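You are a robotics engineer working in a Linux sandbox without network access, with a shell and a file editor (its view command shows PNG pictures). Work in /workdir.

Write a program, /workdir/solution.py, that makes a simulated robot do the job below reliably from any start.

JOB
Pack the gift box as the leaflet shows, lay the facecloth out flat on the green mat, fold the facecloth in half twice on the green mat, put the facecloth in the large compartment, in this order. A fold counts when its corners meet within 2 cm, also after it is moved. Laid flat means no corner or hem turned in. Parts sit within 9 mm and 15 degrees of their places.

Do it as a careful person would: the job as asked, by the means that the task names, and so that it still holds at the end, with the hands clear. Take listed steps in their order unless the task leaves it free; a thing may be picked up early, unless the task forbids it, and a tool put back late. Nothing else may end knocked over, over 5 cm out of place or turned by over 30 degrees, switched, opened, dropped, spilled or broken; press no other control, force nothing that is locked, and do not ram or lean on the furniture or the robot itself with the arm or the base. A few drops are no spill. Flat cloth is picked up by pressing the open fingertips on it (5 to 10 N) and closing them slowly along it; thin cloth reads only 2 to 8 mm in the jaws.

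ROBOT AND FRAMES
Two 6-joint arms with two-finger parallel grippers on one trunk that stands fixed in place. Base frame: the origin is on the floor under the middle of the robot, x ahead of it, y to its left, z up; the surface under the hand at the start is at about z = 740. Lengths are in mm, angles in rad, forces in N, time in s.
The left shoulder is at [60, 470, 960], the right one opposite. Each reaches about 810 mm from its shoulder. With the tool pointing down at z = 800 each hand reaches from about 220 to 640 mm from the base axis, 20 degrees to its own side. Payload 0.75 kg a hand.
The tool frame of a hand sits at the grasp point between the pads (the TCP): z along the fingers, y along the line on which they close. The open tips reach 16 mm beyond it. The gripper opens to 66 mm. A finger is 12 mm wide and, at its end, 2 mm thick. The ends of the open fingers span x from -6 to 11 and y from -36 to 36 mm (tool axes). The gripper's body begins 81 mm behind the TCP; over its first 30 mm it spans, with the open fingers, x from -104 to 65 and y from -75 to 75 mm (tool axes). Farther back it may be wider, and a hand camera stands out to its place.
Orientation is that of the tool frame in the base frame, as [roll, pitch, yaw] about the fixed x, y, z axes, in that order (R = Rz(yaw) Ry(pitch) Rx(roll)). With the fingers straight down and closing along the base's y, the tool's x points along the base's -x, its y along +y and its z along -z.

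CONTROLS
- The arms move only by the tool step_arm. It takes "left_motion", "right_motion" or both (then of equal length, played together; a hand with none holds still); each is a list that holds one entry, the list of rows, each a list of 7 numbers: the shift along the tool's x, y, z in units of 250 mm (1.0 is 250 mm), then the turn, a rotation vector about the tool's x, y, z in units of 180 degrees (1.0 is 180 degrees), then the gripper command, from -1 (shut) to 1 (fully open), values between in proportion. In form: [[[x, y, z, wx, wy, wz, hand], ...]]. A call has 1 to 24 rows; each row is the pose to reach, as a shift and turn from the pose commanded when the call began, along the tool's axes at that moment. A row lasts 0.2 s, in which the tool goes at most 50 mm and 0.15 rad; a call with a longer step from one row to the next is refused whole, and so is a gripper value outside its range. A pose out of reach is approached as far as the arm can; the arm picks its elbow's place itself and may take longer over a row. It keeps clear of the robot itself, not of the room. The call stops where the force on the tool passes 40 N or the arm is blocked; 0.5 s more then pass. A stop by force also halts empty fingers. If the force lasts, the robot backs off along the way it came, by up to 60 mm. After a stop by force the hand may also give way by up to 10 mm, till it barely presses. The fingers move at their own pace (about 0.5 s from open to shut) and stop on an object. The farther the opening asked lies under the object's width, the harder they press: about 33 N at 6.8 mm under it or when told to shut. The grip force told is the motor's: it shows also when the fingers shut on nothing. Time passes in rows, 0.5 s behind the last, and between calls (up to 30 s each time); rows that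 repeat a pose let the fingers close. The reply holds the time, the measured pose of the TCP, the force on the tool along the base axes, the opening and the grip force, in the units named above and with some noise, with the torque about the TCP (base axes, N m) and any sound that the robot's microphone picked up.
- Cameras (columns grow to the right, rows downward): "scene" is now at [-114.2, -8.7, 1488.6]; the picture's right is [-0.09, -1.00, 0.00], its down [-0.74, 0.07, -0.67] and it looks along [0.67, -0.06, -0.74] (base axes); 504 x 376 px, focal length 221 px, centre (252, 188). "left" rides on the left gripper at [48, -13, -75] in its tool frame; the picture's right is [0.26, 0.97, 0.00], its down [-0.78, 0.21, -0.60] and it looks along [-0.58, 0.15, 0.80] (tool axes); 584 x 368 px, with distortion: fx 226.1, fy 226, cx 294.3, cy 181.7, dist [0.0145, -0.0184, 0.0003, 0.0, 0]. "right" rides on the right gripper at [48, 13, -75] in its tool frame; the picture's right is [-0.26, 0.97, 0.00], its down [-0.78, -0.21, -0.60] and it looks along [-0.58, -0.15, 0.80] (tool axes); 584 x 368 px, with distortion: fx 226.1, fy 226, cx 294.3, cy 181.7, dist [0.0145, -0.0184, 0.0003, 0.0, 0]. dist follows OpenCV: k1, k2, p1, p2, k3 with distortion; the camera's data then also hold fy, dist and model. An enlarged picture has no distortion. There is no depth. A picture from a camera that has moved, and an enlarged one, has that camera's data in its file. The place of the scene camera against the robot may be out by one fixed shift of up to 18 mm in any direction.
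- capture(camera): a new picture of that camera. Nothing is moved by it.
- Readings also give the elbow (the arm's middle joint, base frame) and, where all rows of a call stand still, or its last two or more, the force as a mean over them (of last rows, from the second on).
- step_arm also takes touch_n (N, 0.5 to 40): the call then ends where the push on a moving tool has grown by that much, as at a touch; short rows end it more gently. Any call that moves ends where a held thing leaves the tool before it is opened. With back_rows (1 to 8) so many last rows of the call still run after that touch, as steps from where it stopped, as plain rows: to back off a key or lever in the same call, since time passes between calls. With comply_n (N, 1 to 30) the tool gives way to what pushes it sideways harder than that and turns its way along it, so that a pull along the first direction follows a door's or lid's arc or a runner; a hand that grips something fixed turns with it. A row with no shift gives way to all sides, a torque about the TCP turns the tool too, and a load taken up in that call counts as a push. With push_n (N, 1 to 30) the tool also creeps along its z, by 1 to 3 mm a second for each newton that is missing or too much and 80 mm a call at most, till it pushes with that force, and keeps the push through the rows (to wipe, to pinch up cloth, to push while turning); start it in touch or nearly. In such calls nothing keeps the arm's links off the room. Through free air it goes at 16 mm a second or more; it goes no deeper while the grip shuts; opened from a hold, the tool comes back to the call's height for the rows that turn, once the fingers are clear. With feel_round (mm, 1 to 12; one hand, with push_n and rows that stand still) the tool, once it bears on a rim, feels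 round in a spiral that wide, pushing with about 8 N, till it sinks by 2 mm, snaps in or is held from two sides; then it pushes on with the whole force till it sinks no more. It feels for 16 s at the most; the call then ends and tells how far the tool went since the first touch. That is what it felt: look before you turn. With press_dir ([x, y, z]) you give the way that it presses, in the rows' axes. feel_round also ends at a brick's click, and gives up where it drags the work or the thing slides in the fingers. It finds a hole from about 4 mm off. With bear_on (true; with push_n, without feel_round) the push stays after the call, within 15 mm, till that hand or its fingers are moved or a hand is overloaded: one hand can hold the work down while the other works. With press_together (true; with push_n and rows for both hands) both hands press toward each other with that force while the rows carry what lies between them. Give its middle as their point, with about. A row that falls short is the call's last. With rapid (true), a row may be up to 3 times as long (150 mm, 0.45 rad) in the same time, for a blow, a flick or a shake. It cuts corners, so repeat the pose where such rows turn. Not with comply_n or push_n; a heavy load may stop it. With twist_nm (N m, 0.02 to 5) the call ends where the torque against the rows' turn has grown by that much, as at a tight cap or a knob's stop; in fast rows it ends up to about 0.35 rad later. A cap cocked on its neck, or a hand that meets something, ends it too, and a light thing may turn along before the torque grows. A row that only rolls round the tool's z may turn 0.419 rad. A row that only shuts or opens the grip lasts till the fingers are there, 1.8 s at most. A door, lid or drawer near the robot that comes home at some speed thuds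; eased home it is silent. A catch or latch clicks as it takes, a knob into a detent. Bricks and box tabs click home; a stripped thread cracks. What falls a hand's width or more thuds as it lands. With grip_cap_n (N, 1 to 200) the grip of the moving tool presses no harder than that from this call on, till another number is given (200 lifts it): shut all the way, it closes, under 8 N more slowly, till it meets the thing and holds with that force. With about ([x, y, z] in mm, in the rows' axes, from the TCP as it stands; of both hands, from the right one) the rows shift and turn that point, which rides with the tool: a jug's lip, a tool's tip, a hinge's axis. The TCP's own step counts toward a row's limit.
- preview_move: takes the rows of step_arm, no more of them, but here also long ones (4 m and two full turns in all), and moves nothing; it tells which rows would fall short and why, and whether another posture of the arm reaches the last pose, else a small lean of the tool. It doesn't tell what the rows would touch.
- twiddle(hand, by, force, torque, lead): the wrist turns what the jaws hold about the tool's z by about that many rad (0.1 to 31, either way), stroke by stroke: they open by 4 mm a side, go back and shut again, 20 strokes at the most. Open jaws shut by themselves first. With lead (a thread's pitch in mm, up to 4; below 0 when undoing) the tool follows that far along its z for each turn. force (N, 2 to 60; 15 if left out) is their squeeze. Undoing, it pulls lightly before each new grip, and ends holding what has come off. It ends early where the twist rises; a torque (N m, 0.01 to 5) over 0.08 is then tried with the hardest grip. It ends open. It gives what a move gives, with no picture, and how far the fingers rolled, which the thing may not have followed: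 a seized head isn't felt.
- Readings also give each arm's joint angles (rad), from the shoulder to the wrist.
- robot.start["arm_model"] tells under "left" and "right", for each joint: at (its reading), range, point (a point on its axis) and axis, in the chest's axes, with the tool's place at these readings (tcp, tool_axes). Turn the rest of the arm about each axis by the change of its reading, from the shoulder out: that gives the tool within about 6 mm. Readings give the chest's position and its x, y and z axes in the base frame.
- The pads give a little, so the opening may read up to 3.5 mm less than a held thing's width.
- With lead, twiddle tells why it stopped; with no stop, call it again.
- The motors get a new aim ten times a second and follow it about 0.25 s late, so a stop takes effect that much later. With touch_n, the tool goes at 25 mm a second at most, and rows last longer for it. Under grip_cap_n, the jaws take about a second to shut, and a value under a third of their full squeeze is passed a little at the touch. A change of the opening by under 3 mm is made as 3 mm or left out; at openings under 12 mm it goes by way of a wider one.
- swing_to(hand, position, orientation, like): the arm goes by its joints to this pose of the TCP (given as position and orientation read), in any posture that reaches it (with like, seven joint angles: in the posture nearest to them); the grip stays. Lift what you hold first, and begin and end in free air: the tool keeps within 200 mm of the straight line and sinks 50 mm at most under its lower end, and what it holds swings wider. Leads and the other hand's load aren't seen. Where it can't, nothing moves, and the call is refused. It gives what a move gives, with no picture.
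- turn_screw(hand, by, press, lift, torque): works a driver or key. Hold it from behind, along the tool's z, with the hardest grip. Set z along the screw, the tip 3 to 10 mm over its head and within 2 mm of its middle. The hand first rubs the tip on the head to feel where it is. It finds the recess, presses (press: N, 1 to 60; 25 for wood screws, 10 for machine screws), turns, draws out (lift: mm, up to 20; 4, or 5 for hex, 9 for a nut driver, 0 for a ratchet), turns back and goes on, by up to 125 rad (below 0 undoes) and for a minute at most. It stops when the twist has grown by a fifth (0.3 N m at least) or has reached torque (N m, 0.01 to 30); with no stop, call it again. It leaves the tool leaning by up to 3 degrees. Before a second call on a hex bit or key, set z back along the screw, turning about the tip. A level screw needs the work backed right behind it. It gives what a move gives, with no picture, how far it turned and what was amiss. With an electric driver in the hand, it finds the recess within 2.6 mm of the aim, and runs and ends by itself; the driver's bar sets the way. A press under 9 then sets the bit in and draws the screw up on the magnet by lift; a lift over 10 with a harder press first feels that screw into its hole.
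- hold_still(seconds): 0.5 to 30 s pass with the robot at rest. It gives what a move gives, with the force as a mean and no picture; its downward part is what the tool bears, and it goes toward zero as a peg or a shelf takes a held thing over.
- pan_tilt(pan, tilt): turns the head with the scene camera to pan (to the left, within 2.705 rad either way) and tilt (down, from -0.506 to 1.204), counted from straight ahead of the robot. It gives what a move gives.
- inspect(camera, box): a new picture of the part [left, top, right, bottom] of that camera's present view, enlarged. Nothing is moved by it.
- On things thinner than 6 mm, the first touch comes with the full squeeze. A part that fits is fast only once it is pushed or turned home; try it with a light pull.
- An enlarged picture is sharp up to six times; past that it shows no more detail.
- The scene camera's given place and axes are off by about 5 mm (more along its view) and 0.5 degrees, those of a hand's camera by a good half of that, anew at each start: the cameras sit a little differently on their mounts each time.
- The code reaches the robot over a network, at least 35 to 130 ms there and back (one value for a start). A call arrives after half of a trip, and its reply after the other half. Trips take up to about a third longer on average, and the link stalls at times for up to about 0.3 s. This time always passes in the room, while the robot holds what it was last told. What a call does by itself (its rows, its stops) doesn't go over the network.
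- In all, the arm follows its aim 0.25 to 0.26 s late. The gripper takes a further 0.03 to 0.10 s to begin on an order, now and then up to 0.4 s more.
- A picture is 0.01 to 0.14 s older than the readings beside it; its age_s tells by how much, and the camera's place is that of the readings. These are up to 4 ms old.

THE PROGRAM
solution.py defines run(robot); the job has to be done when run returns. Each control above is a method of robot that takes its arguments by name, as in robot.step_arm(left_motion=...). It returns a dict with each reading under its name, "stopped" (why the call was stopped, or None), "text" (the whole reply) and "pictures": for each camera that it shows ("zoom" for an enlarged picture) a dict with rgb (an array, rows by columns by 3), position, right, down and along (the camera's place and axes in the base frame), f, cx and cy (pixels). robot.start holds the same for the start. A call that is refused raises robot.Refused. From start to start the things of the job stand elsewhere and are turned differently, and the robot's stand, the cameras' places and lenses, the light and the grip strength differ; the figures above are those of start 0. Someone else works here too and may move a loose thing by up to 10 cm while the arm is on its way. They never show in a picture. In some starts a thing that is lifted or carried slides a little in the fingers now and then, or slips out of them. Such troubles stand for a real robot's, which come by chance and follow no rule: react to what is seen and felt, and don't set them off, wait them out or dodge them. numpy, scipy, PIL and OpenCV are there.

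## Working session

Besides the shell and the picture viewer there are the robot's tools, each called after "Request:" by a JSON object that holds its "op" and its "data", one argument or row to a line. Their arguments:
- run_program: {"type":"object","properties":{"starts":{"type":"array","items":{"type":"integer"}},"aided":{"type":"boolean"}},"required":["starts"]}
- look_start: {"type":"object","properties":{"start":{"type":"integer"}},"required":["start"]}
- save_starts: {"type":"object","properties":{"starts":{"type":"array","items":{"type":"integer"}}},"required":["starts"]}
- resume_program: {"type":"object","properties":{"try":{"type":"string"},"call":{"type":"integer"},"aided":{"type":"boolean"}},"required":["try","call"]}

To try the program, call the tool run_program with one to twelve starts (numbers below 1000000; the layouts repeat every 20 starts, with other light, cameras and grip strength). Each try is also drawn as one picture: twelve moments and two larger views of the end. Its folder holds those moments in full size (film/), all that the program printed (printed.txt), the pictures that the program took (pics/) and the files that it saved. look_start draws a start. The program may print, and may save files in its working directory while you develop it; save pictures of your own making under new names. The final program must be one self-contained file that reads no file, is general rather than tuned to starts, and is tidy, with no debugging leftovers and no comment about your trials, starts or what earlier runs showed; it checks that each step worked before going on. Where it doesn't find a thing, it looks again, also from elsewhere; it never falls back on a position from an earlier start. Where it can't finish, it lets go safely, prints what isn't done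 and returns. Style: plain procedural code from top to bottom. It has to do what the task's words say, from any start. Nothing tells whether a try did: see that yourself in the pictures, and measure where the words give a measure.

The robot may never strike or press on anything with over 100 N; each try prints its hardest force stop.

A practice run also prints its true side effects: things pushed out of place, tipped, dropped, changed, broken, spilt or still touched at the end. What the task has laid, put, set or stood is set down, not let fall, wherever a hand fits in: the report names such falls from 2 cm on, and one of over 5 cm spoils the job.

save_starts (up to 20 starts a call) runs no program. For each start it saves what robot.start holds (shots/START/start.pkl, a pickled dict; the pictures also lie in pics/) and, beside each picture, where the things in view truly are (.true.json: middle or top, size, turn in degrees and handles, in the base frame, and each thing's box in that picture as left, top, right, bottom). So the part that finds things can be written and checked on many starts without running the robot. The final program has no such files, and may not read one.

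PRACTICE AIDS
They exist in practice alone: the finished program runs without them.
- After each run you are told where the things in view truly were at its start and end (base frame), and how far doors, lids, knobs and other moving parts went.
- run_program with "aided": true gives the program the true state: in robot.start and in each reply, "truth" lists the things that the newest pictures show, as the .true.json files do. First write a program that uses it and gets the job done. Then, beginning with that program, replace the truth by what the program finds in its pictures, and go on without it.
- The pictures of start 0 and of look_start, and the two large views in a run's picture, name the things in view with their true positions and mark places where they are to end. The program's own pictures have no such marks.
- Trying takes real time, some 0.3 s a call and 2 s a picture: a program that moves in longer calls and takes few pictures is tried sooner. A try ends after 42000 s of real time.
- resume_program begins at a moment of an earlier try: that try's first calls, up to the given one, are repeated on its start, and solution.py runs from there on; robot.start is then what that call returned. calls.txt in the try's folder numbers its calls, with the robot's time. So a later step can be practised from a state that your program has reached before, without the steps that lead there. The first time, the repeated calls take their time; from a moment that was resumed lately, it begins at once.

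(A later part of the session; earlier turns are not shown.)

```bash
cd /workdir; cat dev/m5_clothsee.py; cat dev/x18.py; cat dev/x21.py; cat dev/x_common.py; cat dev/harness.py; cat dev/b.sh
```

```text
# ---------------------------------------------------------------- seeing the cloth

SIDE = 288.0                                # of the facecloth's outline
PITCH = 1.5                                 # of a top view


def disc(radius):
    size = 2 * int(round(radius)) + 1
    return cv2.getStructuringElement(cv2.MORPH_ELLIPSE, (size, size))


def morph(mask, operation, radius):
    return cv2.morphologyEx(mask.astype(np.uint8), operation, disc(radius)) > 0


def largest_part(mask):
    labels, count = ndimage.label(mask)
    return labels == np.argmax(np.bincount(labels.ravel(), minlength=2)[1:]) + 1


def tint(view, sigma=0.8):
    """log(green / red) and log(blue / green), counted from what this camera makes of the mat."""
    return np.diff(log_colour(view, sigma), axis=2) - S['mat_tint'][view['name']]


def cloth_mask(view, region):
    """The facecloth's pixels, yellow with white stripes, within the outline of the points `region`."""
    scale = view['focal'][0] / norm(np.mean(region, axis=0) - view['frame'][:3, 3])
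    green, blue = np.moveaxis(tint(view), 2, 0)
    on, level = hull_mask(view, mat_corners(-3)), blur(view['rgb'][..., 1], 0.8)
    allowed = hull_mask(view, region) & clear_of_fingers(view) & (green < -0.27) & (green > -0.95)
    allowed &= on | (level > 0.3 * np.percentile(level[allowed], 90)) if allowed.any() else False
    yellow = morph(allowed & (blue < -0.36), cv2.MORPH_OPEN, 1.5 * scale)
    yellow &= largest_part(morph(yellow, cv2.MORPH_CLOSE, 11 * scale))
    if not yellow.any():
        return yellow
    bright = view['rgb'][..., 1] > 0.8 * np.median(view['rgb'][..., 1][yellow])
    white = morph(allowed & bright & (blue > -0.01), cv2.MORPH_OPEN, 2 * scale) & morph(yellow, cv2.MORPH_DILATE, 14 * scale)
    between = allowed & morph(yellow | white, cv2.MORPH_CLOSE, 11 * scale)
    rims = allowed & (green < -0.32) & on & (bright | morph(yellow, cv2.MORPH_DILATE, 16 * scale))
    rims = morph(rims, cv2.MORPH_OPEN, 1.2 * scale)
    return ndimage.binary_fill_holes(largest_part(morph(yellow | white | between | rims, cv2.MORPH_CLOSE, 2 * scale)))


def grain(view):
    """The fine texture of a picture, at an even contrast."""
    level = np.log(view['rgb'][..., :2].mean(axis=2) + 8)
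    detail = blur(level, 0.6) - blur(level, 2.2)
    return detail / np.sqrt(blur(detail ** 2, 2.5) + 2e-5) * clear_of_fingers(view)


def relief(views, mask, origin, normal, depths):
    """The places of the first view's masked pixels, by matching the views on planes `depths` along `normal`."""
    low, high = np.maximum([columns.min() - 8, rows.min() - 8], 0), np.array([columns.max(), rows.max()]) + 9
    crop = np.s_[low[1]:high[1], low[0]:high[0]]
    grains = [grain(view) for view in views]
    own, inside, eye = grains[0][crop], mask[crop].astype(np.float32), views[0]['frame'][:3, 3]
    frame_corners = vec((0, 0), (1, 0), (1, 1), (0, 1)) * (high - low)
    lines, scores = sight_lines(views[0], frame_corners + low), []
    for depth in depths:
        on_plane = eye + lines * (((origin - eye) @ normal + depth) / (lines @ normal))[:, None]
        agree = energy = 0
        for view, other in zip(views[1:], grains[1:]):
            warp = cv2.getPerspectiveTransform(np.float32(frame_corners), np.float32(project(view, on_plane)))
            other = cv2.warpPerspective(other, warp, own.shape[::-1], flags=cv2.INTER_LINEAR | cv2.WARP_INVERSE_MAP)
            agree, energy = agree + own * other, energy + (own ** 2 * (other != 0) + other ** 2) / 2
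        scores.append(sum(share * blur(agree * inside, sigma) / (blur(energy * inside, sigma) + 0.05) for sigma, share in ((2.5, 0.6), (7, 0.4))))
    depth, score = np.zeros((2, *own.shape), np.float32)
    depth[mask[crop]], score[mask[crop]] = peaks(np.array(scores)[:, mask[crop]].T, depths)
    sure = score > 0.4
    sure &= abs(depth - ndimage.median_filter(nearest_values(depth, sure), 15)) < 6
    patches = ndimage.label(sure & (ndimage.morphological_gradient(nearest_values(depth, sure), 3) < 8))[0]
    sure = (patches > 0) & (np.bincount(patches.ravel())[patches] > 120)
    depth = cv2.medianBlur(nearest_values(depth, sure), 5)[mask[crop]]
    lines = sight_lines(views[0], np.c_[columns, rows])
    return eye + lines * (((origin - eye) @ normal + depth) / (lines @ normal))[:, None]


def nearest_values(image, known):
    """The image with every unknown pixel taken from the nearest known one."""
    return image[tuple(ndimage.distance_transform_edt(~known, return_distances=False, return_indices=True))]


def top_view(points, floor):
    """The cloth from straight above: heights over `floor` on a grid, and its outline (anticlockwise, every mm)."""
    origin = points[:, :2].min(axis=0) - 30
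    cells = np.round((points[:, :2] - origin) / PITCH).astype(int)
    height = np.full(cells.max(axis=0) + 21, -99, np.float32)
    np.maximum.at(height, tuple(cells.T), points[:, 2] - floor)
    seen = height > -99
    mask = ndimage.binary_fill_holes(largest_part(morph(morph(seen, cv2.MORPH_CLOSE, 2), cv2.MORPH_OPEN, 1)))
    rim = max(cv2.findContours(mask.astype(np.uint8), cv2.RETR_EXTERNAL, cv2.CHAIN_APPROX_NONE)[0], key=len)[:, 0, ::-1]
    rim = ndimage.gaussian_filter1d(origin + PITCH * rim, 1.2, axis=0, mode='wrap')
    length = np.r_[0, np.cumsum(np.linalg.norm(np.diff(rim, axis=0), axis=1))]
    outline = np.stack([np.interp(np.arange(length[-1]), length, rim[:, k]) for k in (0, 1)], axis=1)
    return dict(origin=origin, mask=mask, height=nearest_values(height, seen) * mask, outline=outline, floor=floor,
                area=mask.sum() * PITCH ** 2, middle=np.r_[origin + PITCH * np.argwhere(mask).mean(axis=0), floor])


def top_values(cloth, key, points):
    return sample(cloth[key], ((np.asarray(points)[..., :2] - cloth['origin']) / PITCH)[..., ::-1])


def fit_line(points):
    """Middle, direction (from the first point toward the last) and scatter of a run of points."""
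    middle = points.mean(axis=0)
    _, spread, axes = np.linalg.svd(points - middle, full_matrices=False)
    return middle, axes[0] * np.sign(axes[0] @ (points[-1] - points[0])), spread[-1] / np.sqrt(len(points))


def crossing(a, u, b, v):
    return a + u * np.linalg.lstsq(np.c_[u, -v], b - a, rcond=None)[0][0]


def outline_corners(cloth):
    """The outline's convex corners, each with a `doubt` that is low for a true corner lying single and flat."""
    outline, found = cloth['outline'], []
    back, ahead = (unit(np.roll(outline, k, axis=0) - outline) for k in (24, -24))
    bend = np.degrees(np.arctan2(ahead[:, 0] * back[:, 1] - ahead[:, 1] * back[:, 0], np.sum(ahead * back, axis=1))) % 360
    for k in np.nonzero((bend == ndimage.minimum_filter1d(bend, 31, mode='wrap')) & (bend < 148))[0]:
        (a, u, rough_a), (b, v, rough_b) = (fit_line(outline[(k + sense * np.arange(6, 42)) % len(outline)]) for sense in (1, -1))
        tip, inward = crossing(a, u, b, v), np.r_[unit(u + v), 0]
        blunt, angle = norm(tip - outline[k]), np.degrees(np.arccos(np.clip(u @ v, -1, 1)))
        tip = np.r_[tip if blunt < 6 else outline[k], cloth['floor']]
        heights = top_values(cloth, 'height', [tip[:2] + s * u + t * v for s in range(6, 40, 4) for t in range(6, 46 - s, 4)])
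        doubt = abs(angle - 90) / 12 + max(0, blunt - 3) / 3 + (rough_a + rough_b) / 1.5 + max(0, np.percentile(heights, 80) - 7) / 4
        found.append(dict(tip=tip, inward=inward, sides=(np.r_[u, 0], np.r_[v, 0]), angle=angle, height=float(np.median(heights)), doubt=doubt))
    return sorted(found, key=lambda corner: corner['doubt'])


def table_region():
    """The space in which the cloth may lie: the mat, the table to its left, and a little more."""
    return np.array([on_mat(x, y, z) for x in (-215, 260) for y in (-215, 330) for z in (TABLE, TABLE + 70)])


def compartment(height):
    """The corners of the large compartment, on its floor and so high over it."""
    return np.array([in_box(x, y, BOX_FLOOR + z) for x in (WALL - BOX_LONG, DIVIDER_X[0]) for y in (-BOX_WIDE, BOX_WIDE) for z in (0, height)])


def rough_outline(region):
    """Points round the cloth as the head camera sees it, taken to lie on the mat."""
    view = look_at(region, 0)
    mask = cloth_mask(view, region)
    if mask.sum() < 300:
        raise RuntimeError('the facecloth was not found')
    rim = cv2.findContours(mask.astype(np.uint8), cv2.RETR_EXTERNAL, cv2.CHAIN_APPROX_NONE)[0][0][::6, 0]
    return on_level(view, rim, MAT_TOP + 6)


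def survey_poses(hand, points):
    """Three hand poses, as near and as steep as may be, from which all these points are seen."""
    target = (points.min(axis=0) + points.max(axis=0)) / 2
    out = unit((target - S['shoulder'][hand]) * (1, 1, 0))
    side, options = np.cross(UP, out), []
    for reach, slant, turn, dip in itertools.product((280, 340, 400, 460, 520, 580), (5, 15, 25, 33), (0, -30, 30, -60, 60), (13, 17, 21, 25)):
        eye = target + reach * (np.cos(np.radians(slant)) * UP - np.sin(np.radians(slant)) * out)
        eyes = [eye + reach * (a * side - b * out) for a, b in ((0.14, 0.05), (0, 0), (-0.1, 0.11))]
        pose = camera_pose(hand, eye, target, bearing(out) + turn, dip)
        if reachable(hand, pose):
            cost = reach + 5 * slant + abs(turn) / 2 + 100 * max(0, 10 - free_margin(hand, pose, points))
            options.append((cost, eyes, bearing(out) + turn, dip))
    for _, eyes, yaw, dip in sorted(options, key=lambda option: option[0]):
        poses = [camera_pose(hand, eye, target, yaw, dip) for eye in eyes]
        if all(reachable(hand, pose) for pose in poses):
            return poses
    raise RuntimeError('the facecloth lies out of reach')


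def survey_cloth(hand='left'):
    """Look at the lying cloth from three places and return its top view."""
    rough, views = rough_outline(table_region()), []
    for pose in survey_poses(hand, rough):
        go(hand, pose, 66, step=40, turn=7.5, rest=2)
        views.append(look_at(rough, 60, hand))
        told = views[-1]['frame']
        close, found = align_view(views[-1], ['mat'], 4)
        if close < max(40, 0.7 * found):
            views[-1]['frame'] = told
    views = views[1:] + views[:1]
    mask = cloth_mask(views[0], np.r_[table_region()])
    cloth = top_view(relief(views, mask, on_mat(0, 0), UP, np.arange(-9, 100, 1.5)), MAT_TOP)
    cloth['corners'] = outline_corners(cloth)
    return cloth


def flat_view(height=3.0):
    """The top view of a cloth that lies low on the mat, from the head camera alone."""
    region = np.r_[mat_corners(60), mat_corners(60, MAT_TOP + 30)]
    view = look_at(region, 0)
    follow('mat', view)
    rows, columns = np.nonzero(cloth_mask(view, mat_corners(120)))
    if len(rows) < 300:
        rows, columns = np.nonzero(cloth_mask(view := look_at(table_region(), 0), table_region()))
    if len(rows) < 300:
        raise RuntimeError('the facecloth was not found')
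    cloth = top_view(on_level(view, np.c_[columns, rows], MAT_TOP + height), MAT_TOP)
    cloth['corners'] = outline_corners(cloth)
    return cloth


def corner_toward(cloth, direction):
    """The point of the outline that lies farthest toward this bearing on the mat."""
    way = heading(S['mat'][2] + direction)[:2]
    return np.r_[cloth['outline'][np.argmax(cloth['outline'] @ way)] + way, cloth['floor']]


def nearest_rim(cloth, point):
    return np.r_[cloth['outline'][np.argmin(np.linalg.norm(cloth['outline'] - point[:2], axis=1))], cloth['floor']]


def square_corners(cloth):
    """Near right, near left, far left and far right corner."""
    return np.array([corner_toward(cloth, direction) for direction in (-135, 135, 45, -45)])


def hem_lengths(cloth):
    """Of the near, left, far and right hem."""
    corners = square_corners(cloth)
    return np.linalg.norm(np.roll(corners, -1, axis=0) - corners, axis=1)


def bulge(cloth):
    """How far the outline strays from the straight lines between the four corners."""
    corners = np.float32(square_corners(cloth)[:, :2])
    return max(abs(cv2.pointPolygonTest(corners, (float(x), float(y)), True)) for x, y in cloth['outline'][::4])


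def lies_flat(cloth):
    """Whether the whole square of the cloth is seen, with no corner or hem turned in."""
    return cloth['area'] > 0.985 * SIDE ** 2 and abs(hem_lengths(cloth) - SIDE + 2.5).max() < 13.5 and bulge(cloth) < 16


def lies_in_place(cloth):
    """Whether the spread cloth lies wholly on the mat, and near enough for the right hand."""
    return abs(seen_from('mat', square_corners(cloth))[:, :2]).max() < MAT_HALF + 10 and seen_from('mat', cloth['middle'])[0] < 0
def stack(frame='mat'):
    c = seen_from(frame, corners()) - (0, 0, MAT_TOP); return c[np.lexsort((c[:, 2], c[:, 1] > c[:, 1].mean() + 60))].round().astype(int).tolist()
def spread():
    c = corners(); return '3d %.0f xy %.0f' % tuple(max(norm((a - b)[:k]) for a in c for b in c) for k in (3, 2))
def steps():
    c = np.array(stack('box')); return spread() + ' ' + str((c[1:] - c[0] * (1, 1, 0)).tolist()) + ' at ' + str(c[0].tolist())
def peek(tag, points=None):
    H['tag'] = tag; look_at(mat_corners() if points is None else points, 30); H['tag'] = None
def hem_view(cloth):
    H['tag'] = 'hem'; q = square_corners(cloth); look_at([q[0], q[1], q[0] + (40, 0, 0), q[1] + (40, 0, 0)], 15); H['tag'] = None
def fold1_text():
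    r0, r1, l0, l1 = np.array(stack(), float)
    return 'a %.0f b %.0f sR %.0f sL %.0f' % (r0[0] - r1[0], l0[0] - l1[0], r0[1] - r1[1], l0[1] - l1[1])
def close_views(tag, point, yaw):
    peek(tag + 'H', [point + (-20, -20, 0), point + (40, 40, 0)]); first = True
    for turn, slant in ((45, 15), (20, 30), (45, 38), (70, 30)):
        out = heading(yaw + turn)
        for reach, spin in itertools.product((210, 250, 300), (0, -30, 30, -60, 60)):
            pose = camera_pose('right', point + reach * (np.cos(np.radians(slant)) * UP - np.sin(np.radians(slant)) * out), point, yaw + 60 + spin, 12)
            if reachable('right', pose) and has_room('right', pose):
                go('right', [within_reach('right', shifted(pose, 50 * UP)), pose][not first:], 66, rest=2, step=40); first = False
                H['tag'] = tag; look_at([point], 60, 'right'); H['tag'] = None; log('VIEW', turn, slant, reach, spin)
                break
    park('right')


def pre_shift(cloth, where, shift, press):
    corner, along = short_end(cloth, -1); inward = np.cross(UP, along)
    stroke(corner + where[0] * along + where[1] * inward + 8 * UP, shift[0] * along + shift[1] * inward, press)
    cloth = flat_log('shifted'); log('SHIFTED', where, shift, press, fold1_text(), stack()); hem_view(cloth); return cloth
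def end_widths(cloth):
    return [round(norm(nearest_rim(cloth, short_end(cloth, side)[0] + 25 * heading(S['mat'][2] - 90 * side) + 170 * heading(S['mat'][2])) - short_end(cloth, side)[0] - 25 * heading(S['mat'][2] - 90 * side))) for side in (-1, 1)]
def back_end(cloth, resumed, k=''):
    if 'fold' not in resumed:
        ok = first_fold(cloth); put_down(); cloth = flat_log('fold1'); log('STACK1', ok, fold1_text(), stack(), end_widths(cloth)); hem_view(cloth); ckpt('fold1%s' % k)
        if not ok or not 0.5 < cloth['area'] / SIDE ** 2 < 0.58: return 'f1'
    if 'fold2' not in resumed:
        ok = second_fold(cloth); put_down(); cloth = flat_log('fold2'); log('STACK2', ok, H.get('ease'), steps()); before = spread()
        if not ok or cloth['area'] / SIDE ** 2 > 0.33: return 'f2'
        close_views('packet', short_end(cloth, -1)[0] + (15, 15, 12), S['mat'][2]); ckpt('fold2%s' % k)
    ok = stow_cloth(cloth); put_down(); H['tag'] = 'stowed'; look_at_box(); H['tag'] = None; log('STACK3', ok, steps())
    close_views('boxed', corners().mean(axis=0) + (10, 10, 0), S['box'][2])
    return before[-2:] + '>' + spread()[-2:]
def experiment(resumed):
    calib_or_resume(resumed); H['watch'] = True; H['limit'] = 3000; out = []; odd = int(S['mat'][0]) % 2
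    try:
        for k in range(9):
            H['ease'] = (0, 12)[(k + odd) % 2]
            cloth = flatten_cloth(); log('ACCEPT', lies_open(), stack()); ckpt('fine%d' % k); out.append(back_end(cloth, '', k))
    finally: print(out)

def snapmat(tag):
    H['tag'] = tag; v = look_at(mat_corners(), 70); cloth_log(tag); H['tag'] = None; return v
def calib_or_resume(resumed):
    if not resumed:
        log('calib', calibrate()); set_gauge(); ckpt('cal')
    S['skin'] = {hand: np.concatenate(body_parts(hand)) for hand in HANDS}
    if not S.get('goods'): S['goods'] = {name: cell_frame(name) for name in GOODS}
_survey = survey_cloth
def survey_cloth(hand='left'):
    H['tag'] = 'sv'; c = _survey(hand); H['tag'] = None
    H.setdefault('tops', []).append(dict(call=H['calls'], cloth=c, truth=corners() if H['truth'] else None))
    log('survey area %.2f' % (c['area'] / SIDE ** 2), [(np.round(k['tip'][:2]).astype(int).tolist(), round(float(k['doubt']), 1), round(k['height'])) for k in c['corners'][:5]])
    return c
def grip_log(tag):
    c = corners()
    log(tag, {h: (opening(h), S['reply'][h + '_finger_force'], np.round(np.linalg.norm(c - tips_now(h), axis=1)).astype(int).tolist()) for h in HANDS if S['width'][h] < 5})
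_flat_view = flat_view
def flat_view(height=3.0):
    tag = H.get('ftag', 'flat'); H['tag'] = tag; c = _flat_view(height); H['tag'] = None; cloth_log(tag)
    H.setdefault('tops', []).append(dict(call=H['calls'], cloth=c, truth=corners() if H['truth'] else None, open=lies_open()))
    log(tag, 'area %.3f' % (c['area'] / SIDE ** 2), 'hems', hem_lengths(c), 'bulge %.0f' % bulge(c), 'mid', seen_from('mat', c['middle'])[:2], 'flat', lies_flat(c), 'open', lies_open())
    return c
def lies_open(): return H['truth']['facecloth']['lies_open'] if H['truth'] else ''
def flat_log(tag):
    H['ftag'] = tag; c = flat_view(); H['ftag'] = 'flat'; return c
def snap(tag, points, margin):
    if H['truth']: H['tag'] = tag; look_at(points, margin); cloth_log(tag); H['tag'] = None
def traced(name):
    f = globals()[name]
    def g(*a, **k):
        r = f(*a, **k)
        if H['truth']: grip_log('%s -> %s' % (name, r if isinstance(r, (bool, np.bool_)) else ''))
        else: log(name, r if isinstance(r, (bool, np.bool_)) else '')
        return r
    globals()[name] = g
for _n in ('pinch', 'take_lowest_corner', 'lay_tent', 'lay_square'): traced(_n)
def true_frame(t): return frame(rot_z(np.radians(t['yaw'])) @ rot_y(np.radians(t['tilt'])), t['centre'])
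def true_good(name): return true_frame(truth_all()[name])
def tagged(tag, f, *a):
    H['tag'] = tag; v = f(*a); H['tag'] = None; return v
def gap_text(name, want):
    if not H['truth']: return ''
    t = true_good(name); d = seen_from('box', t[:3, 3]) - seen_from('box', want[:3, 3])
    yaw = 0 if is_can(name) else wrap(bearing(t[:3, 1]) - bearing(want[:3, 1]), 180)
    return 'd %s y%.0f t%.0f' % (d, yaw, np.degrees(np.arccos(np.clip(t[:3, 2] @ want[:3, 2], -1, 1))))
_play = play
def play(paths, widths, **options):
    if len(S.get('goods', ())) == 7 and H.get('watch'):
        for hand, poses in paths.items():
            gap, k = min((clearance(carry(pose_frame(p), S['skin'][hand])), k) for k, p in enumerate(poses))
            if gap < 5: log('CLOSE', hand, round(gap), poses[k], traceback.extract_stack()[-4].name)
    return _play(paths, widths, **options)
_pinch_corner = pinch_corner
def pinch_corner(skip):
    if time.time() - H['t0'] > H.get('limit', 1e9): raise RuntimeError('time limit')
    return _pinch_corner(skip)


# ======== dev harness
import pickle, time, os, traceback
np.set_printoptions(precision=1, suppress=True, linewidth=220)
H = dict(calls=0, views=[], truth=None, t0=time.time(), log=open('log.txt', 'w'))
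def log(*a):
    print(f"[{H['calls']} {S['reply'].get('clock',0):.0f}s {time.time()-H['t0']:.0f}r]", *a, file=H['log'], flush=True)
class Rec:
    def __init__(s, r): s.r = r; s.start = r.start; s.Refused = r.Refused; s.see(r.start)
    def see(s, x):
        if x.get('truth'):
            H['truth'] = H['truth'] or {}
            for t in x['truth']: H['truth'][t['name'] + ('' if 'centre' in t else '_top')] = t
    def __getattr__(s, n):
        def f(**k):
            H['calls'] += 1
            x = getattr(s.r, n)(**k); s.see(x)
            if x.get('stopped'): log('STOP', n, x['stopped'])
            for line in x.get('text', '').split('\n'):
                if 'sound' in line or 'short' in line: log('TEXT', line[:200])
            return x
        return f
_make_view = make_view
def make_view(name, picture):
    v = _make_view(name, picture)
    H['views'].append(dict(call=H['calls'], view=dict(v), truth=truth_all(), tools={h: tool_now(h) for h in HANDS}, widths={h: opening(h) for h in HANDS}, tag=H.get('tag'),
                           mat=S.get('mat'), box=S.get('box')))
    return v
def gauge():
    if 'gauge' in S: return S['gauge']
    return np.eye(4)
def set_gauge():
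    T = H['truth']
    if not T: return
    a, b = np.array(T['green mat']['centre']), np.array(T['gift box']['centre'])
    R = rot_z(np.radians(bearing(S['mat'][:2] - S['box'][:2]) - bearing(a - b)))
    S['gauge'] = frame(R, np.r_[(S['mat'][:2] + S['box'][:2]) / 2 - (R @ (a + b) / 2)[:2], 0])
    log('gauge', S['gauge'][:3, 3], np.degrees(rotvec(R)), 'dist err', norm(S['mat'][:2] - S['box'][:2]) - norm((a - b)[:2]))
def truth_all():
    out = {}
    for n, t in (H['truth'] or {}).items():
        t = dict(t)
        for k in ('centre', 'own_corners', 'corners'):
            if k in t: t[k] = carry(gauge(), t[k])
        if 'yaw' in t: t['yaw'] += np.degrees(rotvec(gauge())[2])
        out[n] = t
    return out
def corners(): return truth_all()['facecloth']['own_corners']
def cloth_log(tag=''):
    if not H['truth']: return
    c = corners(); log('cloth', tag, np.round(c).astype(int).tolist(), 'sides', np.round([norm(c[i] - c[i - 1]) for i in (1, 2, 3, 0)]).astype(int).tolist(), H['truth']['facecloth']['lies_open'])
def show(tag, h):
    log(tag, h, 'aim', S['aim'][h], 'err', tool_now(h)[:3, 3] - S['aim'][h][:3], 'F', S['reply'][h + '_ft_force'], 'w', opening(h), S['reply'][h + '_finger_force'])
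def ckpt(name):
    S['reply'] = S['robot'].hold_still(seconds=0.5)
    pickle.dump(({k: v for k, v in S.items() if k not in ('robot', 'overview')}, H['calls'], H['truth']), open(f'ck_{name}.pkl', 'wb')); log('CKPT', name, H['calls'])
def begin(robot):
    """fresh start, or the checkpoint whose readings equal robot.start"""
    robot = Rec(robot)
    if robot.start.get('clock', 0) == 0:
        start_robot(robot); return None
    import glob
    for f in sorted(glob.glob('/workdir/runs/*/ck_*.pkl'), reverse=True):
        s, calls, truth = pickle.load(open(f, 'rb'))
        r = s['reply']
        if abs(r['clock'] - robot.start['clock']) < 0.3 and all(norm(np.subtract(r[h + '_position'], robot.start[h + '_position'])) < 0.5 for h in HANDS):
            S.update(s); S['robot'] = robot; S['reply'] = robot.start; H['calls'] = calls; H['truth'] = {**(truth or {}), **(H['truth'] or {})} or None; log('resumed', f); return f
    raise Exception('no checkpoint')
def run(robot):
    try:
        experiment(begin(robot))
    except Exception:
        log(traceback.format_exc()); print(traceback.format_exc().split('\n')[-2][:200])
    pickle.dump(dict(views=H['views'], tops=H.get('tops'), S={k: v for k, v in S.items() if k not in ('robot', 'overview')}), open('data.pkl', 'wb'))
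    log('end')
#!/bin/bash
# build dev solution: modules + harness + experiment file
cd /workdir; cat dev/m[0-9]_*.py dev/harness.py "$@" > solution.py; python3 -m py_compile solution.py && date
```

```bash
cd /workdir; cat dev/t41.py; cat dev/t40.py; cat dev/off.py; cat dev/m1_vision.py
```

```text
from off import *
G=load_src(); globals().update(G)
from PIL import Image, ImageDraw
def layer_corners(views, place):
    heights, pitch = np.arange(2, 42, 1.5), 0.5
    span = (-30, 55)
    grids = np.array([carry(place, level_grid(span, span, z, pitch)) for z in heights])
    votes = []
    for view in views:
        pixels = project(view, grids); colour = log_colour(view, 0.7)
        level = ndimage.gaussian_filter(sample(colour[..., 0], pixels), (0, P['sg'], P['sg']))
        ahead, rays = P['n'], []
        for axis in (1, 2):
            edge = ndimage.maximum_filter1d(np.clip(np.gradient(level, axis=axis) / P['c'], 0, 1), P['mx'], axis=axis)
            run = ndimage.uniform_filter1d(edge, ahead, axis=3 - axis)
            rays.append(np.roll(run, -ahead // 2 - 1, 3 - axis) - P['neg'] * np.roll(run, ahead // 2 + 4, 3 - axis))
        yellow = sample((tint(view)[..., 1] < -0.3) * 1.0, pixels)
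        votes.append(np.minimum(*rays) * np.roll(ndimage.uniform_filter(yellow, (0, 4, 4)), (-4, -4), (1, 2)))
    score = ndimage.gaussian_filter(np.prod([ndimage.maximum_filter(np.maximum(v, 0), (1, P["t"], P["t"])) for v in votes], axis=0) ** (1 / len(votes)), (0.7, 1, 1))
    best = score.max(0)
    found = np.argwhere((best == ndimage.maximum_filter(best, 11)) & (best > P['th']))
    return np.array([[span[0] + pitch * i, span[0] + pitch * j, heights[score[:, i, j].argmax()], best[i, j]] for i, j in found]).reshape(-1, 4), best
P=dict(sg=1.3,n=16,c=0.08,mx=1,neg=0.5,th=0.3,t=1)
for a in sys.argv[1:]: k,v=a.split('='); P[k]=eval(v)
ims=[]; errs=[]
for e in pickle.load(open('pk.pkl','rb')):
    S.update(e['S']); T=e['truth']; true=distance.pdist(T[:,:2]).max()
    if true>60: continue
    yaw=e['mat' if ' p' in e['name'] else 'box'][2]; place=flat_frame(*T[:,:2].min(0),744,yaw)
    f,best=layer_corners(e['views'][-3:],place); t=carry(np.linalg.inv(place),T); t=t[np.argsort(t[:,2])]
    est=distance.pdist(f[:,:2]).max() if len(f)>1 else 0; errs.append(est-true)
    print(e['name'][9:],'true %.0f est %.0f'%(true,est),np.round(t).astype(int).tolist(),'|',[(round(a),round(b),round(c),round(s*100)) for a,b,c,s in f[np.argsort(f[:,2])]]) if P.get('v') else 0
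    g=carry(place,level_grid((-30,55),(-30,55),18,0.5)); v=e['views'][-2]
    im=np.concatenate([sample(v['rgb'],project(v,g)).astype(np.uint8),np.repeat(np.uint8(np.clip(best*300,0,255))[...,None],3,2)],1); im=Image.fromarray(im); d=ImageDraw.Draw(im)
    for x,y,z in t: d.ellipse([170+(y+30)*2-2,(x+30)*2-2,170+(y+30)*2+2,(x+30)*2+2],outline=(255,0,0))
    for x,y,z,s in f: d.rectangle([170+(y+30)*2-4,(x+30)*2-4,170+(y+30)*2+4,(x+30)*2+4],outline=(0,255,0))
    d.text((2,2),e['name'][9:]+' %.0f/%.0f'%(true,est),fill=(255,0,255)); ims.append(im)
print(np.round(errs))
c=4; W=Image.new('RGB',(340*c,170*-(-len(ims)//c)))
for k,i in enumerate(ims): W.paste(i,(k%c*340,k//c*170))
W.save('/workdir/v/a.png')
from off import *
globals().update(load_src())
import os
if not os.path.exists('/workdir/dev/pk.pkl') or len(sys.argv)>1:
    out=[]
    for d in [d for r in sys.argv[1].split(',') for d in sorted(glob.glob(f'/workdir/runs/{r}_start*'))]:
        D=pickle.load(open(d+'/data.pkl','rb')); cur=None
        for v in D['views']:
            if v['tag'] in('packetH','boxedH'): cur=dict(name=d.split('runs/')[1]+' '+v['tag'][0]+str(v['call']),views=[],truth=v['truth']['facecloth']['own_corners'],mat=v['mat'],box=v['box'],S={k:D['S'][k] for k in('mat_tint','errors','camera')}); out.append(cur)
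            elif v['tag'] in('packet','boxed'): cur['views'].append(v['view'])
    pickle.dump(out,open('/workdir/dev/pk.pkl','wb')); print(len(out))
# offline helpers
import sys,pickle,glob,types
sys.path.insert(0,'/workdir/dev')
def load_src(*mods):
    g={}
    for f in sorted(glob.glob('/workdir/dev/m[0-9]_*.py')):
        if not mods or f.split('/')[-1][1] in mods: exec(compile(open(f).read(),f,'exec'),g)
    g['np'].set_printoptions(precision=1,suppress=True,linewidth=200)
    return g


# ---------------------------------------------------------------- pictures

def told_camera(picture):
    u, _, vt = np.linalg.svd(np.stack([picture['right'], picture['down'], picture['along']], axis=1))
    return frame(u @ vt, picture['position'])


def camera_frame(view, errors=None):
    """Where the camera of a view truly was, given the calibrated errors of the head or of its arm."""
    name = view['name']
    if name == 'scene':
        errors = S['scene_error'] if errors is None else errors
        return frame(rot(errors[3:]) @ view['told'][:3, :3], view['told'][:3, 3] + errors[:3])
    errors = S['errors'][name] if errors is None else errors
    return true_tool(name, view['joints'], errors) @ frame(rot(errors[14:]), errors[11:14]) @ S['camera'][name]


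def make_view(name, picture):
    view = dict(name=name, rgb=picture['rgb'], told=told_camera(picture), dist=picture.get('dist'),
                focal=vec(picture['f'], picture.get('fy', picture['f'])), centre=vec(picture['cx'], picture['cy']) - 0.5)
    if name != 'scene':
        view['joints'] = model_joints(name, view['told'] @ np.linalg.inv(S['camera'][name]))
        view['width'] = opening(name)
    view['frame'] = camera_frame(view)
    return view


def look(name):
    S['whole'][name] = make_view(name, S['robot'].capture(camera=name)['pictures'][name])
    return S['whole'][name]


def look_at(points, margin=20.0, name='scene'):
    """An enlarged picture of these points and their surroundings."""
    whole = dict(S['whole'][name])
    if name != 'scene':
        whole['joints'] = read_joints(name)
    whole['frame'] = camera_frame(whole)
    points = np.atleast_2d(points)
    pixels = project(whole, points)
    pad = margin * whole['focal'][0] / norm(points.mean(0) - whole['frame'][:3, 3])
    size = vec(*whole['rgb'].shape[1::-1])
    box = [*np.clip(pixels.min(0) - pad, 0, size - 30), *np.clip(pixels.max(0) + pad, 30, size)]
    return make_view(name, S['robot'].inspect(camera=name, box=[int(round(edge)) for edge in box])['pictures']['zoom'])


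def project(view, points, camera=None):
    """Pixel coordinates of points; those behind the camera land far outside the picture."""
    camera = view['frame'] if camera is None else camera
    local = (np.asarray(points, float) - camera[:3, 3]) @ camera[:3, :3]
    flat = local[..., :2] / np.maximum(local[..., 2:], 1e-3)
    if view['dist'] is not None:
        k1, k2, p1, p2, k3 = view['dist']
        x, y = np.clip(flat[..., 0], -3, 3), np.clip(flat[..., 1], -3, 3)
        r2 = np.minimum(x * x + y * y, 2.8)
        gain = 1 + r2 * (k1 + r2 * (k2 + r2 * k3))
        flat = np.stack([x * gain + 2 * p1 * x * y + p2 * (r2 + 2 * x * x), y * gain + 2 * p2 * x * y + p1 * (r2 + 2 * y * y)], -1)
    return np.clip(flat * view['focal'] + view['centre'], -5000, 5000)


def sight_lines(view, pixels):
    """Unit directions from the camera through these pixels."""
    flat = (np.asarray(pixels, float) - view['centre']) / view['focal']
    if view['dist'] is not None:
        flat = cv2.undistortPoints(flat.reshape(-1, 1, 2), np.eye(3), np.array(view['dist'], float)).reshape(flat.shape)
    return unit(np.concatenate([flat, np.ones_like(flat[..., :1])], -1) @ view['frame'][:3, :3].T)


def on_level(view, pixels, z):
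    """Where the sight lines through these pixels meet the level z."""
    eye, lines = view['frame'][:3, 3], sight_lines(view, pixels)
    return eye + lines * (z - eye[2]) / lines[..., 2:]


def sample(image, pixels):
    """The image at fractional pixels of any array shape; zero outside it."""
    flat = np.asarray(pixels, np.float32).reshape(-1, 2)
    padded = np.zeros((-(-len(flat) // 1024) * 1024, 2), np.float32)
    padded[:len(flat)] = flat
    values = cv2.remap(np.asarray(image, np.float32), padded.reshape(-1, 1024, 2), None, cv2.INTER_LINEAR)
    return values.reshape(len(padded), -1)[:len(flat)].reshape(np.shape(pixels)[:-1] + image.shape[2:])


def in_picture(view, pixels, border=2):
    return np.all((pixels > border) & (pixels < vec(*view['rgb'].shape[1::-1]) - 1 - border), axis=-1)


def level_grid(x_range, y_range, z, pitch):
    """Points of a level grid, indexed [x, y]."""
    x, y = np.meshgrid(np.arange(*x_range, pitch), np.arange(*y_range, pitch), indexing='ij')
    return np.stack([x, y, np.full_like(x, z, dtype=float)], -1)


def blur(image, sigma):
    return cv2.GaussianBlur(np.asarray(image, np.float32), (0, 0), sigma)


def along_segments(segments, pitch):
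    """Points along the segments, short of their ends, with the direction at each."""
    points, directions = [], []
    for a, b in np.array(segments, float):
        count = max(2, int(norm(b - a) / pitch))
        points += [a + (b - a) * (k + 0.5) / count for k in range(count)]
        directions += [unit(b - a)] * count
    return np.array(points), np.array(directions)


def cross_sections(view, image, points, directions, offsets):
    """The image across the model's edges: pixels, normals and one profile per point."""
    pixels = project(view, points)
    along = unit(project(view, points + directions) - pixels)
    normals = along[:, ::-1] * (-1, 1)
    across = pixels[:, None] + normals[:, None] * offsets[:, None]
    return pixels, normals, sum(sample(image, across + k * along[:, None]) for k in (-1.5, 0, 1.5)) / 3


def peaks(response, offsets, weights=1.0):
    """Offset and height of the best inner maximum in each row of the response."""
    inner = (response[:, 1:-1] >= response[:, :-2]) & (response[:, 1:-1] > response[:, 2:])
    best = ((response * weights)[:, 1:-1] * inner).argmax(1) + 1
    rows = np.arange(len(best))
    before, top, after = (response[rows, best + k] for k in (-1, 0, 1))
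    fraction = np.clip(0.5 * (before - after) / np.minimum(before - 2 * top + after, -1e-9), -1, 1)
    return offsets[best] + fraction * (offsets[1] - offsets[0]), top * inner[rows, best - 1]


def finger_points(width):
    """Corner points of the two fingers in the tool frame, at this opening."""
    shape = vec(*[(x, y + width / 2, z) for z, xs, thick in FINGER for x in xs for y in (0, thick)])
    return shape, shape * (1, -1, 1)


def body_parts(hand='right'):
    """Points on a gripper's camera, wrist and body, in the tool frame."""
    camera = carry(S['camera'][hand], np.concatenate([level_grid((-21, 22), (-21, 22), z, 14).reshape(-1, 3) for z in (0, -25)]))
    wrist = np.array([45 * heading(angle) - z * UP for angle in range(0, 360, 30) for z in (130, 160, 190, 220)])
    return camera, wrist, np.concatenate([level_grid((-104, 66), (-75, 76), z, 18.75).reshape(-1, 3) for z in (-81, -111)])


def hull_mask(view, points, grow=0, camera=None):
    mask = np.zeros(view['rgb'].shape[:2], np.uint8)
    outline = cv2.convexHull(np.round(project(view, points, camera) * 8).astype(np.int32))
    cv2.fillConvexPoly(mask, outline, 1, shift=3)
    if grow:
        cv2.polylines(mask, [outline], True, 1, 2 * grow, shift=3)
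    return mask > 0


def clear_of_fingers(view, margin=10):
    """The pixels that a hand camera's own fingers leave free."""
    clear = np.ones(view['rgb'].shape[:2], bool)
    if view['name'] != 'scene':
        for finger in finger_points(view['width']):
            clear &= ~hull_mask(view, finger, margin, camera_mount(view['name']))
    return clear


def log_colour(view, sigma=0.7):
    return np.log(blur(view['rgb'], sigma) + 8)


def greenness(view, sigma=0.7):
    """log(green / red): high on the mat, near zero on wood and cloth, low on the red box."""
    colour = log_colour(view, sigma)
    return colour[..., 1] - colour[..., 0]


def search_places(scorings, centre, reach, yaws, pitch=4.0):
    """Try a model at every place around `centre`; returns scores [yaw, x, y] and the places.

    A scoring is (view, image, model points, weights): the image is summed over the points.
    """
    count = int(reach / pitch)
    scores = np.zeros((len(yaws), 2 * count + 1, 2 * count + 1), np.float32)
    for view, image, points, weights in scorings:
        pad = int(np.hypot(points[:, 0], points[:, 1]).max() / pitch) + 2
        half = (count + pad + 0.5) * pitch
        for z in np.unique(points[:, 2]):
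            grid = level_grid(*[(c - half + pitch / 2, c + half) for c in centre[:2]], z, pitch)
            layer, chosen = sample(image, project(view, grid)), points[:, 2] == z
            for k, yaw in enumerate(yaws):
                cells = np.round(points[chosen] @ rot_z(np.radians(yaw)).T / pitch).astype(int) + pad
                for (i, j, _), weight in zip(cells, weights[chosen]):
                    scores[k] += weight * layer[i:i + 2 * count + 1, j:j + 2 * count + 1]
    offsets = np.arange(-count, count + 1) * pitch
    return scores, (np.asarray(yaws, float), centre[0] + offsets, centre[1] + offsets)


def best_place(scores, axes):
    k, i, j = np.unravel_index(scores.argmax(), scores.shape)
    return vec(axes[1][i], axes[2][j], axes[0][k]), float(scores[k, i, j])


def camera_mount(hand):
    errors = S['errors'][hand]
    return frame(rot(errors[14:]), errors[11:14]) @ S['camera'][hand]


def camera_pose(hand, eye, target, yaw, dip=17.0):
    """The hand pose that puts its camera at `eye`, with the target `dip` degrees off the fingers' line toward their gap."""
    mount, turn = camera_mount(hand)[:3, 3], rot_z(np.radians(yaw)) @ DOWN
    gaze, wanted = turn @ unit(vec(-np.tan(np.radians(dip)), -mount[1] / 91, 1)), unit(target - eye)
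    turn = rot(unit(np.cross(gaze, wanted)) * np.arccos(np.clip(gaze @ wanted, -1, 1))) @ turn
    return frame_pose(hand, frame(turn, eye - turn @ mount))


def free_margin(hand, pose, points):
    """By how many pixels the points would keep off the picture's edge and the open fingers."""
    view = dict(S['whole'][hand], width=66.0)
    if 'room' not in S['whole'][hand]:
        S['whole'][hand]['room'] = ndimage.distance_transform_edt(np.pad(clear_of_fingers(view, 4), 1))[1:-1, 1:-1]
    return float(sample(S['whole'][hand]['room'], project(view, points, pose_frame(pose) @ camera_mount(hand))).min())
```

```bash
cd /workdir; cat dev/m2_calib.py
```

```text
# ---------------------------------------------------------------- mat, box and calibration

MAT_HALF, MAT_TOP = 175.0, TABLE + 4
BOX_LONG, BOX_WIDE, BOX_TOP, BOX_FLOOR, WALL = 167.5, 103.5, TABLE + 40, TABLE + 3, 3.0
DIVIDER_TOP, DIVIDER_X = TABLE + 36, (30.5, 99.5)
ARM_DOUBT = np.r_[np.radians([1.2, 0.6, 0.6, 3, 3, 3]), 5, 5, 3, np.radians([0.3, 0.3]), 2, 2, 2, np.radians([0.3] * 3)]
SCENE_DOUBT = np.r_[10, 10, 10, np.radians([0.5] * 3)]


def rectangle(half_x, half_y, z):
    """The sides of a level rectangle, anticlockwise."""
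    corners = [(half_x, -half_y, z), (half_x, half_y, z), (-half_x, half_y, z), (-half_x, -half_y, z)]
    return list(zip(corners, corners[1:] + corners[:1]))


def place_frame(place):
    """The frame of a thing that lies flat at [x, y, yaw]; its z stays that of the room."""
    return flat_frame(place[0], place[1], 0, place[2])


def find_mat(view, near=(450, 130), reach=260):
    """Rough place of the mat: a green square with no green round it."""
    inside, outside = (along_segments(rectangle(MAT_HALF + d, MAT_HALF + d, MAT_TOP), 25)[0] for d in (-8, 8))
    green = np.clip((greenness(view, 1.0) - 0.25) * 5, -1, 1)
    weights = np.r_[np.ones(len(inside)), -np.ones(len(outside))] / (2 * len(inside))
    return best_place(*search_places([(view, green, np.r_[inside, outside], weights)], near, reach, np.arange(-24, 25, 1.5)))


def find_box(view, near=(450, -170), reach=260):
    """Rough place of the box: red walls round a floor that is not red."""
    walls = np.concatenate([along_segments(rectangle(BOX_LONG - 2, BOX_WIDE - 2, z), 20)[0] for z in (TABLE + 12, TABLE + 32)])
    floor = level_grid((-100, 20), (-50, 51), BOX_FLOOR, 25).reshape(-1, 3)
    red = np.clip((-greenness(view, 1.0) - 0.35) * 3, 0, 1)
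    weights = np.r_[np.full(len(walls), 1 / len(walls)), np.full(len(floor), -1 / len(floor))]
    return best_place(*search_places([(view, red, np.r_[walls, floor], weights)], near, reach, np.arange(-30, 31, 1.5)))


def landmark_edges(name, eye):
    """Edges of the mat or box as (kind, points, directions) in its frame, as seen from `eye` in that frame.

    A step edge has the green of the mat, or the red of the box, on its left as seen from the eye.
    """
    if name == 'mat':
        lines = [pair for g in range(-150, 151, 50)
                 for pair in (((g, -150, MAT_TOP), (g, 150, MAT_TOP)), ((-150, g, MAT_TOP), (150, g, MAT_TOP)))]
        return [('grid', *along_segments(lines, 10)), ('green', *along_segments(rectangle(MAT_HALF, MAT_HALF, MAT_TOP), 10))]
    outer, inner = (BOX_LONG, BOX_WIDE), (BOX_LONG - WALL, BOX_WIDE - WALL)
    steps = []
    for k, (a, b) in enumerate(rectangle(*outer, BOX_TOP)):
        from_outside = np.cross(np.subtract(b, a), eye - a)[2] < 0
        steps.append(rectangle(*inner, BOX_TOP)[k][::-1] if from_outside else (a, b))
    side = BOX_WIDE - WALL - 3
    dividers = [((x, -side, DIVIDER_TOP), (x, side, DIVIDER_TOP)) for x in DIVIDER_X]
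    dividers += [((DIVIDER_X[0] + 4, y, DIVIDER_TOP), (DIVIDER_X[1] - 4, y, DIVIDER_TOP)) for y in (-50.75, 0, 50.75)]
    dividers += [((DIVIDER_X[1] + 4, y, DIVIDER_TOP), (BOX_LONG - 8, y, DIVIDER_TOP)) for y in (-33.8, 33.8)]
    return [('red', *along_segments(steps, 8)), ('divider', *along_segments(dividers, 8))]


def match_landmark(view, name, place, search):
    """Look `search` pixels to either side of the landmark's edges: (points, pixels, normals) of those found."""
    matrix = place_frame(place)
    if 'colour' not in view:
        view['colour'], view['clear'] = np.dstack([blur(view['rgb'][..., 1], 0.7), greenness(view)]), clear_of_fingers(view)
    offsets = np.arange(-search - 4, search + 4.1, 0.5)
    inner, found = offsets[8:-8], []
    for kind, points, directions in landmark_edges(name, carry(np.linalg.inv(matrix), view['frame'][:3, 3])):
        pixels, normals, profile = cross_sections(view, view['colour'], carry(matrix, points), directions @ matrix[:3, :3].T, offsets)
        level, tint = np.log(profile[..., 0] + 8), profile[..., 1]
        left, right = tint[:, 1:-15], tint[:, 15:-1]
        if kind in ('grid', 'divider'):
            response = level[:, 8:-8] - np.maximum(level[:, 1:-15], level[:, 15:-1])
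            if kind == 'grid':
                response *= np.minimum(left, right) > 0.2
            shape = profile[:, 8:-8, 0] * (response > 0.03)
        else:
            sense = 1 if kind == 'green' else -1
            response = sense * (left - right) * (sense * left > 0.3) * (sense * right < 0.45) / 5
            shape = abs(profile[:, 10:-6, 0] - profile[:, 6:-10, 0]) * (response > 0.05)
        offset, height = peaks(shape * np.maximum(response, 0) ** 0.25, inner)
        pixels = pixels + normals * offset[:, None]
        good = (height > 0) & in_picture(view, pixels, 6) & (sample(view['clear'], pixels) > 0.9)
        if kind in ('grid', 'divider') and search > 9:
            good[:] = False
        found.append((points[good], pixels[good], normals[good]))
    return [np.concatenate(parts) for parts in zip(*found)]


def edge_gaps(view, camera, place, match):
    points, pixels, normals = match
    return np.sum((project(view, carry(place_frame(place), points), camera) - pixels) * normals, axis=1)


def robust_fit(gaps, start, doubt, scale, centre=None, rounds=4):
    """Gauss-Newton fit with Cauchy weights on the gaps and a normal prior on the parameters."""
    x = np.array(start, float)
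    centre = x.copy() if centre is None else centre
    for _ in range(rounds):
        base = gaps(x)
        slopes = np.stack([(gaps(x + 1e-3 * doubt[k] * np.eye(len(x))[k]) - base) / 1e-3 for k in range(len(x))], axis=1)
        weights = 1 / (scale ** 2 + base ** 2)
        x = x - doubt * np.linalg.solve(slopes.T * weights @ slopes + np.eye(len(x)), slopes.T @ (weights * base) + (x - centre) / doubt)
    return x


def align_view(view, names, spread):
    """Match a view with the landmarks from a rough camera pose; keeps the matches in the view."""
    told = view['frame']
    pivot = (told @ np.linalg.inv(S['camera'][view['name']]))[:3, 3] if view['name'] != 'scene' else told[:3, 3]

    def moved(x):
        return frame(rot(x[3:]), pivot - rot(x[3:]) @ pivot + x[:3]) @ told

    x = np.zeros(6)
    for search in [s for s in (45, 32, 22, 14, 9, 6, 4, 3) if s <= spread]:
        view['matches'] = {name: match_landmark(view, name, S[name], search) for name in names}
        x = robust_fit(lambda x: np.concatenate([edge_gaps(view, moved(x), S[name], m) for name, m in view['matches'].items()]),
                       x, np.r_[[4.0] * 3, [0.03] * 3], search / 3, np.zeros(6), 3)
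        view['frame'] = moved(x)
    gaps = np.concatenate([edge_gaps(view, view['frame'], S[name], m) for name, m in view['matches'].items()])
    return int(np.sum(abs(gaps) < 1)), len(gaps)


def adjust(views):
    """Fit both arms, the head camera, the mat and the box to the matches of all views at once."""
    def unpack(x):
        return dict(left=x[:17], right=x[17:34], scene=x[34:40], mat=x[40:43], box=x[43:46])

    def gaps(x):
        values, result = unpack(x), []
        for view in views:
            camera = camera_frame(view, values[view['name']])
            result += [edge_gaps(view, camera, values[name], match) for name, match in view['matches'].items()]
        return np.concatenate(result)

    start = np.r_[S['errors']['left'], S['errors']['right'], S['scene_error'], S['mat'], S['box']]
    doubt = np.r_[ARM_DOUBT, ARM_DOUBT, SCENE_DOUBT, [100.0] * 6]
    for scale in (6.0, 1.0):
        start = robust_fit(gaps, start, doubt, scale, np.r_[np.zeros(40), start[40:]], 3)
    values = unpack(start)
    S.update(errors={hand: values[hand] for hand in HANDS}, scene_error=values['scene'], mat=values['mat'], box=values['box'])
    for view in views:
        view['frame'] = camera_frame(view)
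    return float(np.median(abs(gaps(start))))


def on_mat(x, y, z=MAT_TOP):
    return carry(place_frame(S['mat']), (x, y, z))


def in_box(x, y, z=BOX_FLOOR):
    return carry(place_frame(S['box']), (x, y, z))


def seen_from(name, points):
    """The points in the frame of the mat or of the box."""
    return carry(np.linalg.inv(place_frame(S[name])), points)


def mat_corners(beyond=0.0, z=MAT_TOP):
    return np.array([on_mat(x * (MAT_HALF + beyond), y * (MAT_HALF + beyond), z) for x in (-1, 1) for y in (-1, 1)])


def look_at_box():
    return look_at([in_box(x, y, z) for x in (-BOX_LONG, BOX_LONG) for y in (-BOX_WIDE, BOX_WIDE) for z in (TABLE, BOX_TOP + 55)], 30)


def follow(name, view):
    """Fit the mat or the box anew to a view of the head camera, in case it has been moved; False if it is not seen."""
    for place in (S[name], None):
        if place is None:
            view = look_at([S[name] * (1, 1, 0) + (x, y, TABLE) for x in (-280, 280) for y in (-280, 280)], 0)
            place = dict(mat=find_mat, box=find_box)[name](view, S[name], 130)[0]
        for search in (14, 9, 5, 3):
            match = match_landmark(view, name, place, search)
            place = robust_fit(lambda x: edge_gaps(view, view['frame'], x, match), place, vec(10, 10, 3), search / 4, rounds=3)
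        close = np.sum(abs(edge_gaps(view, view['frame'], place, match)) < 0.8)
        log(name, place - S[name], close, len(match[0]))
        if close > max(45, 0.55 * len(match[0])):
            S[name] = place if norm(place - S[name]) > 0.8 else S[name]
            return True
    return False


def within_reach(hand, pose):
    """The pose, drawn toward the shoulder as far as needed for the arm to reach it."""
    pose = np.array(pose, float)
    for _ in range(40):
        if reachable(hand, pose):
            break
        pose[:2] += 10 * unit(S['shoulder'][hand][:2] - pose[:2])
    return pose


def calibrate():
    """Find the mat and the box, then fit the errors of both arms and all cameras to pictures of them."""
    for hand in HANDS:
        pin_command(hand)
    park(*HANDS)
    for pan, tilt in ((-0.1, 0.8), (0.15, 0.9), (-0.3, 0.9)):
        S['reply'] = S['robot'].pan_tilt(pan=pan, tilt=tilt)
        S['mat'], score = find_mat(look('scene'))
        if score > 0.4:
            break
    else:
        raise RuntimeError('the green mat was not found')
    S['box'] = vec(S['mat'][0], S['mat'][1] - 310, 0)
    views = [look_at(mat_corners(), 35)]
    align_view(views[0], ['mat'], 22)
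    adjust(views)
    S['box'], score = find_box(look_at([(200, -450, TABLE), (700, 100, TABLE), (200, 100, TABLE), (700, -450, TABLE)]))
    if score < 0.25:
        raise RuntimeError('the gift box was not found')
    views.append(look_at_box())
    align_view(views[1], ['box'], 14)
    adjust(views)
    stations = {
        'left': [pose_at(on_mat(-120, 0, TABLE + 240), 0), pose_at(on_mat(-170, -90, TABLE + 140), 25),
                 pose_at(on_mat(-190, 90, TABLE + 110), -10, 20, 70), pose_at(on_mat(-60, 140, TABLE + 130), -90),
                 pose_at(on_mat(70, 130, TABLE + 140), -150), pose_at(on_mat(30, -40, TABLE + 170), -45, 25),
                 pose_at(on_mat(-150, 30, TABLE + 380), -20, 10)],
        'right': [pose_at(on_mat(-150, -190, TABLE + 230), 55, 10), pose_at(on_mat(-160, -110, TABLE + 140), 25, 25, 60),
                  pose_at(on_mat(-90, -170, TABLE + 130), 115, 20, 60), pose_at(in_box(10, 0, TABLE + 160), 10, 10),
                  pose_at(in_box(-40, 50, TABLE + 190), -70), pose_at(in_box(-190, -30, TABLE + 190), 15),
                  pose_at(in_box(-30, -190, TABLE + 230), 90)]}
    for hand in HANDS:
        taken = 0
        for station in stations[hand]:
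            station = within_reach(hand, station)
            go(hand, [shifted(S['aim'][hand], max(0, station[2] - S['aim'][hand][2]) * UP), station] if taken else station)
            view = look(hand)
            names = ['mat'] if hand == 'left' or taken == 0 else ['mat', 'box']
            close, found = align_view(view, names, (45, 22, 14, 9)[min(taken, 3)])
            if close > max(50, 0.6 * found):
                views.append(view)
                adjust(views)
                taken += 1
                S['aim'][hand] = frame_pose(hand, tool_now(hand))
        if taken < 4:
            raise RuntimeError(f'the {hand} hand could not be calibrated')
        park(hand)
    for view in views:
        align_view(view, list(view['matches']), 4)
    for name in ('scene', *HANDS):
        tints = np.concatenate([np.diff(log_colour(view), axis=2)[hull_mask(view, mat_corners(-10)) & view['clear']]
                                for view in views if view['name'] == name])
        S['mat_tint'][name] = np.median(tints[tints[:, 0] > np.percentile(tints[:, 0], 40)], axis=0)
    return adjust(views)
```

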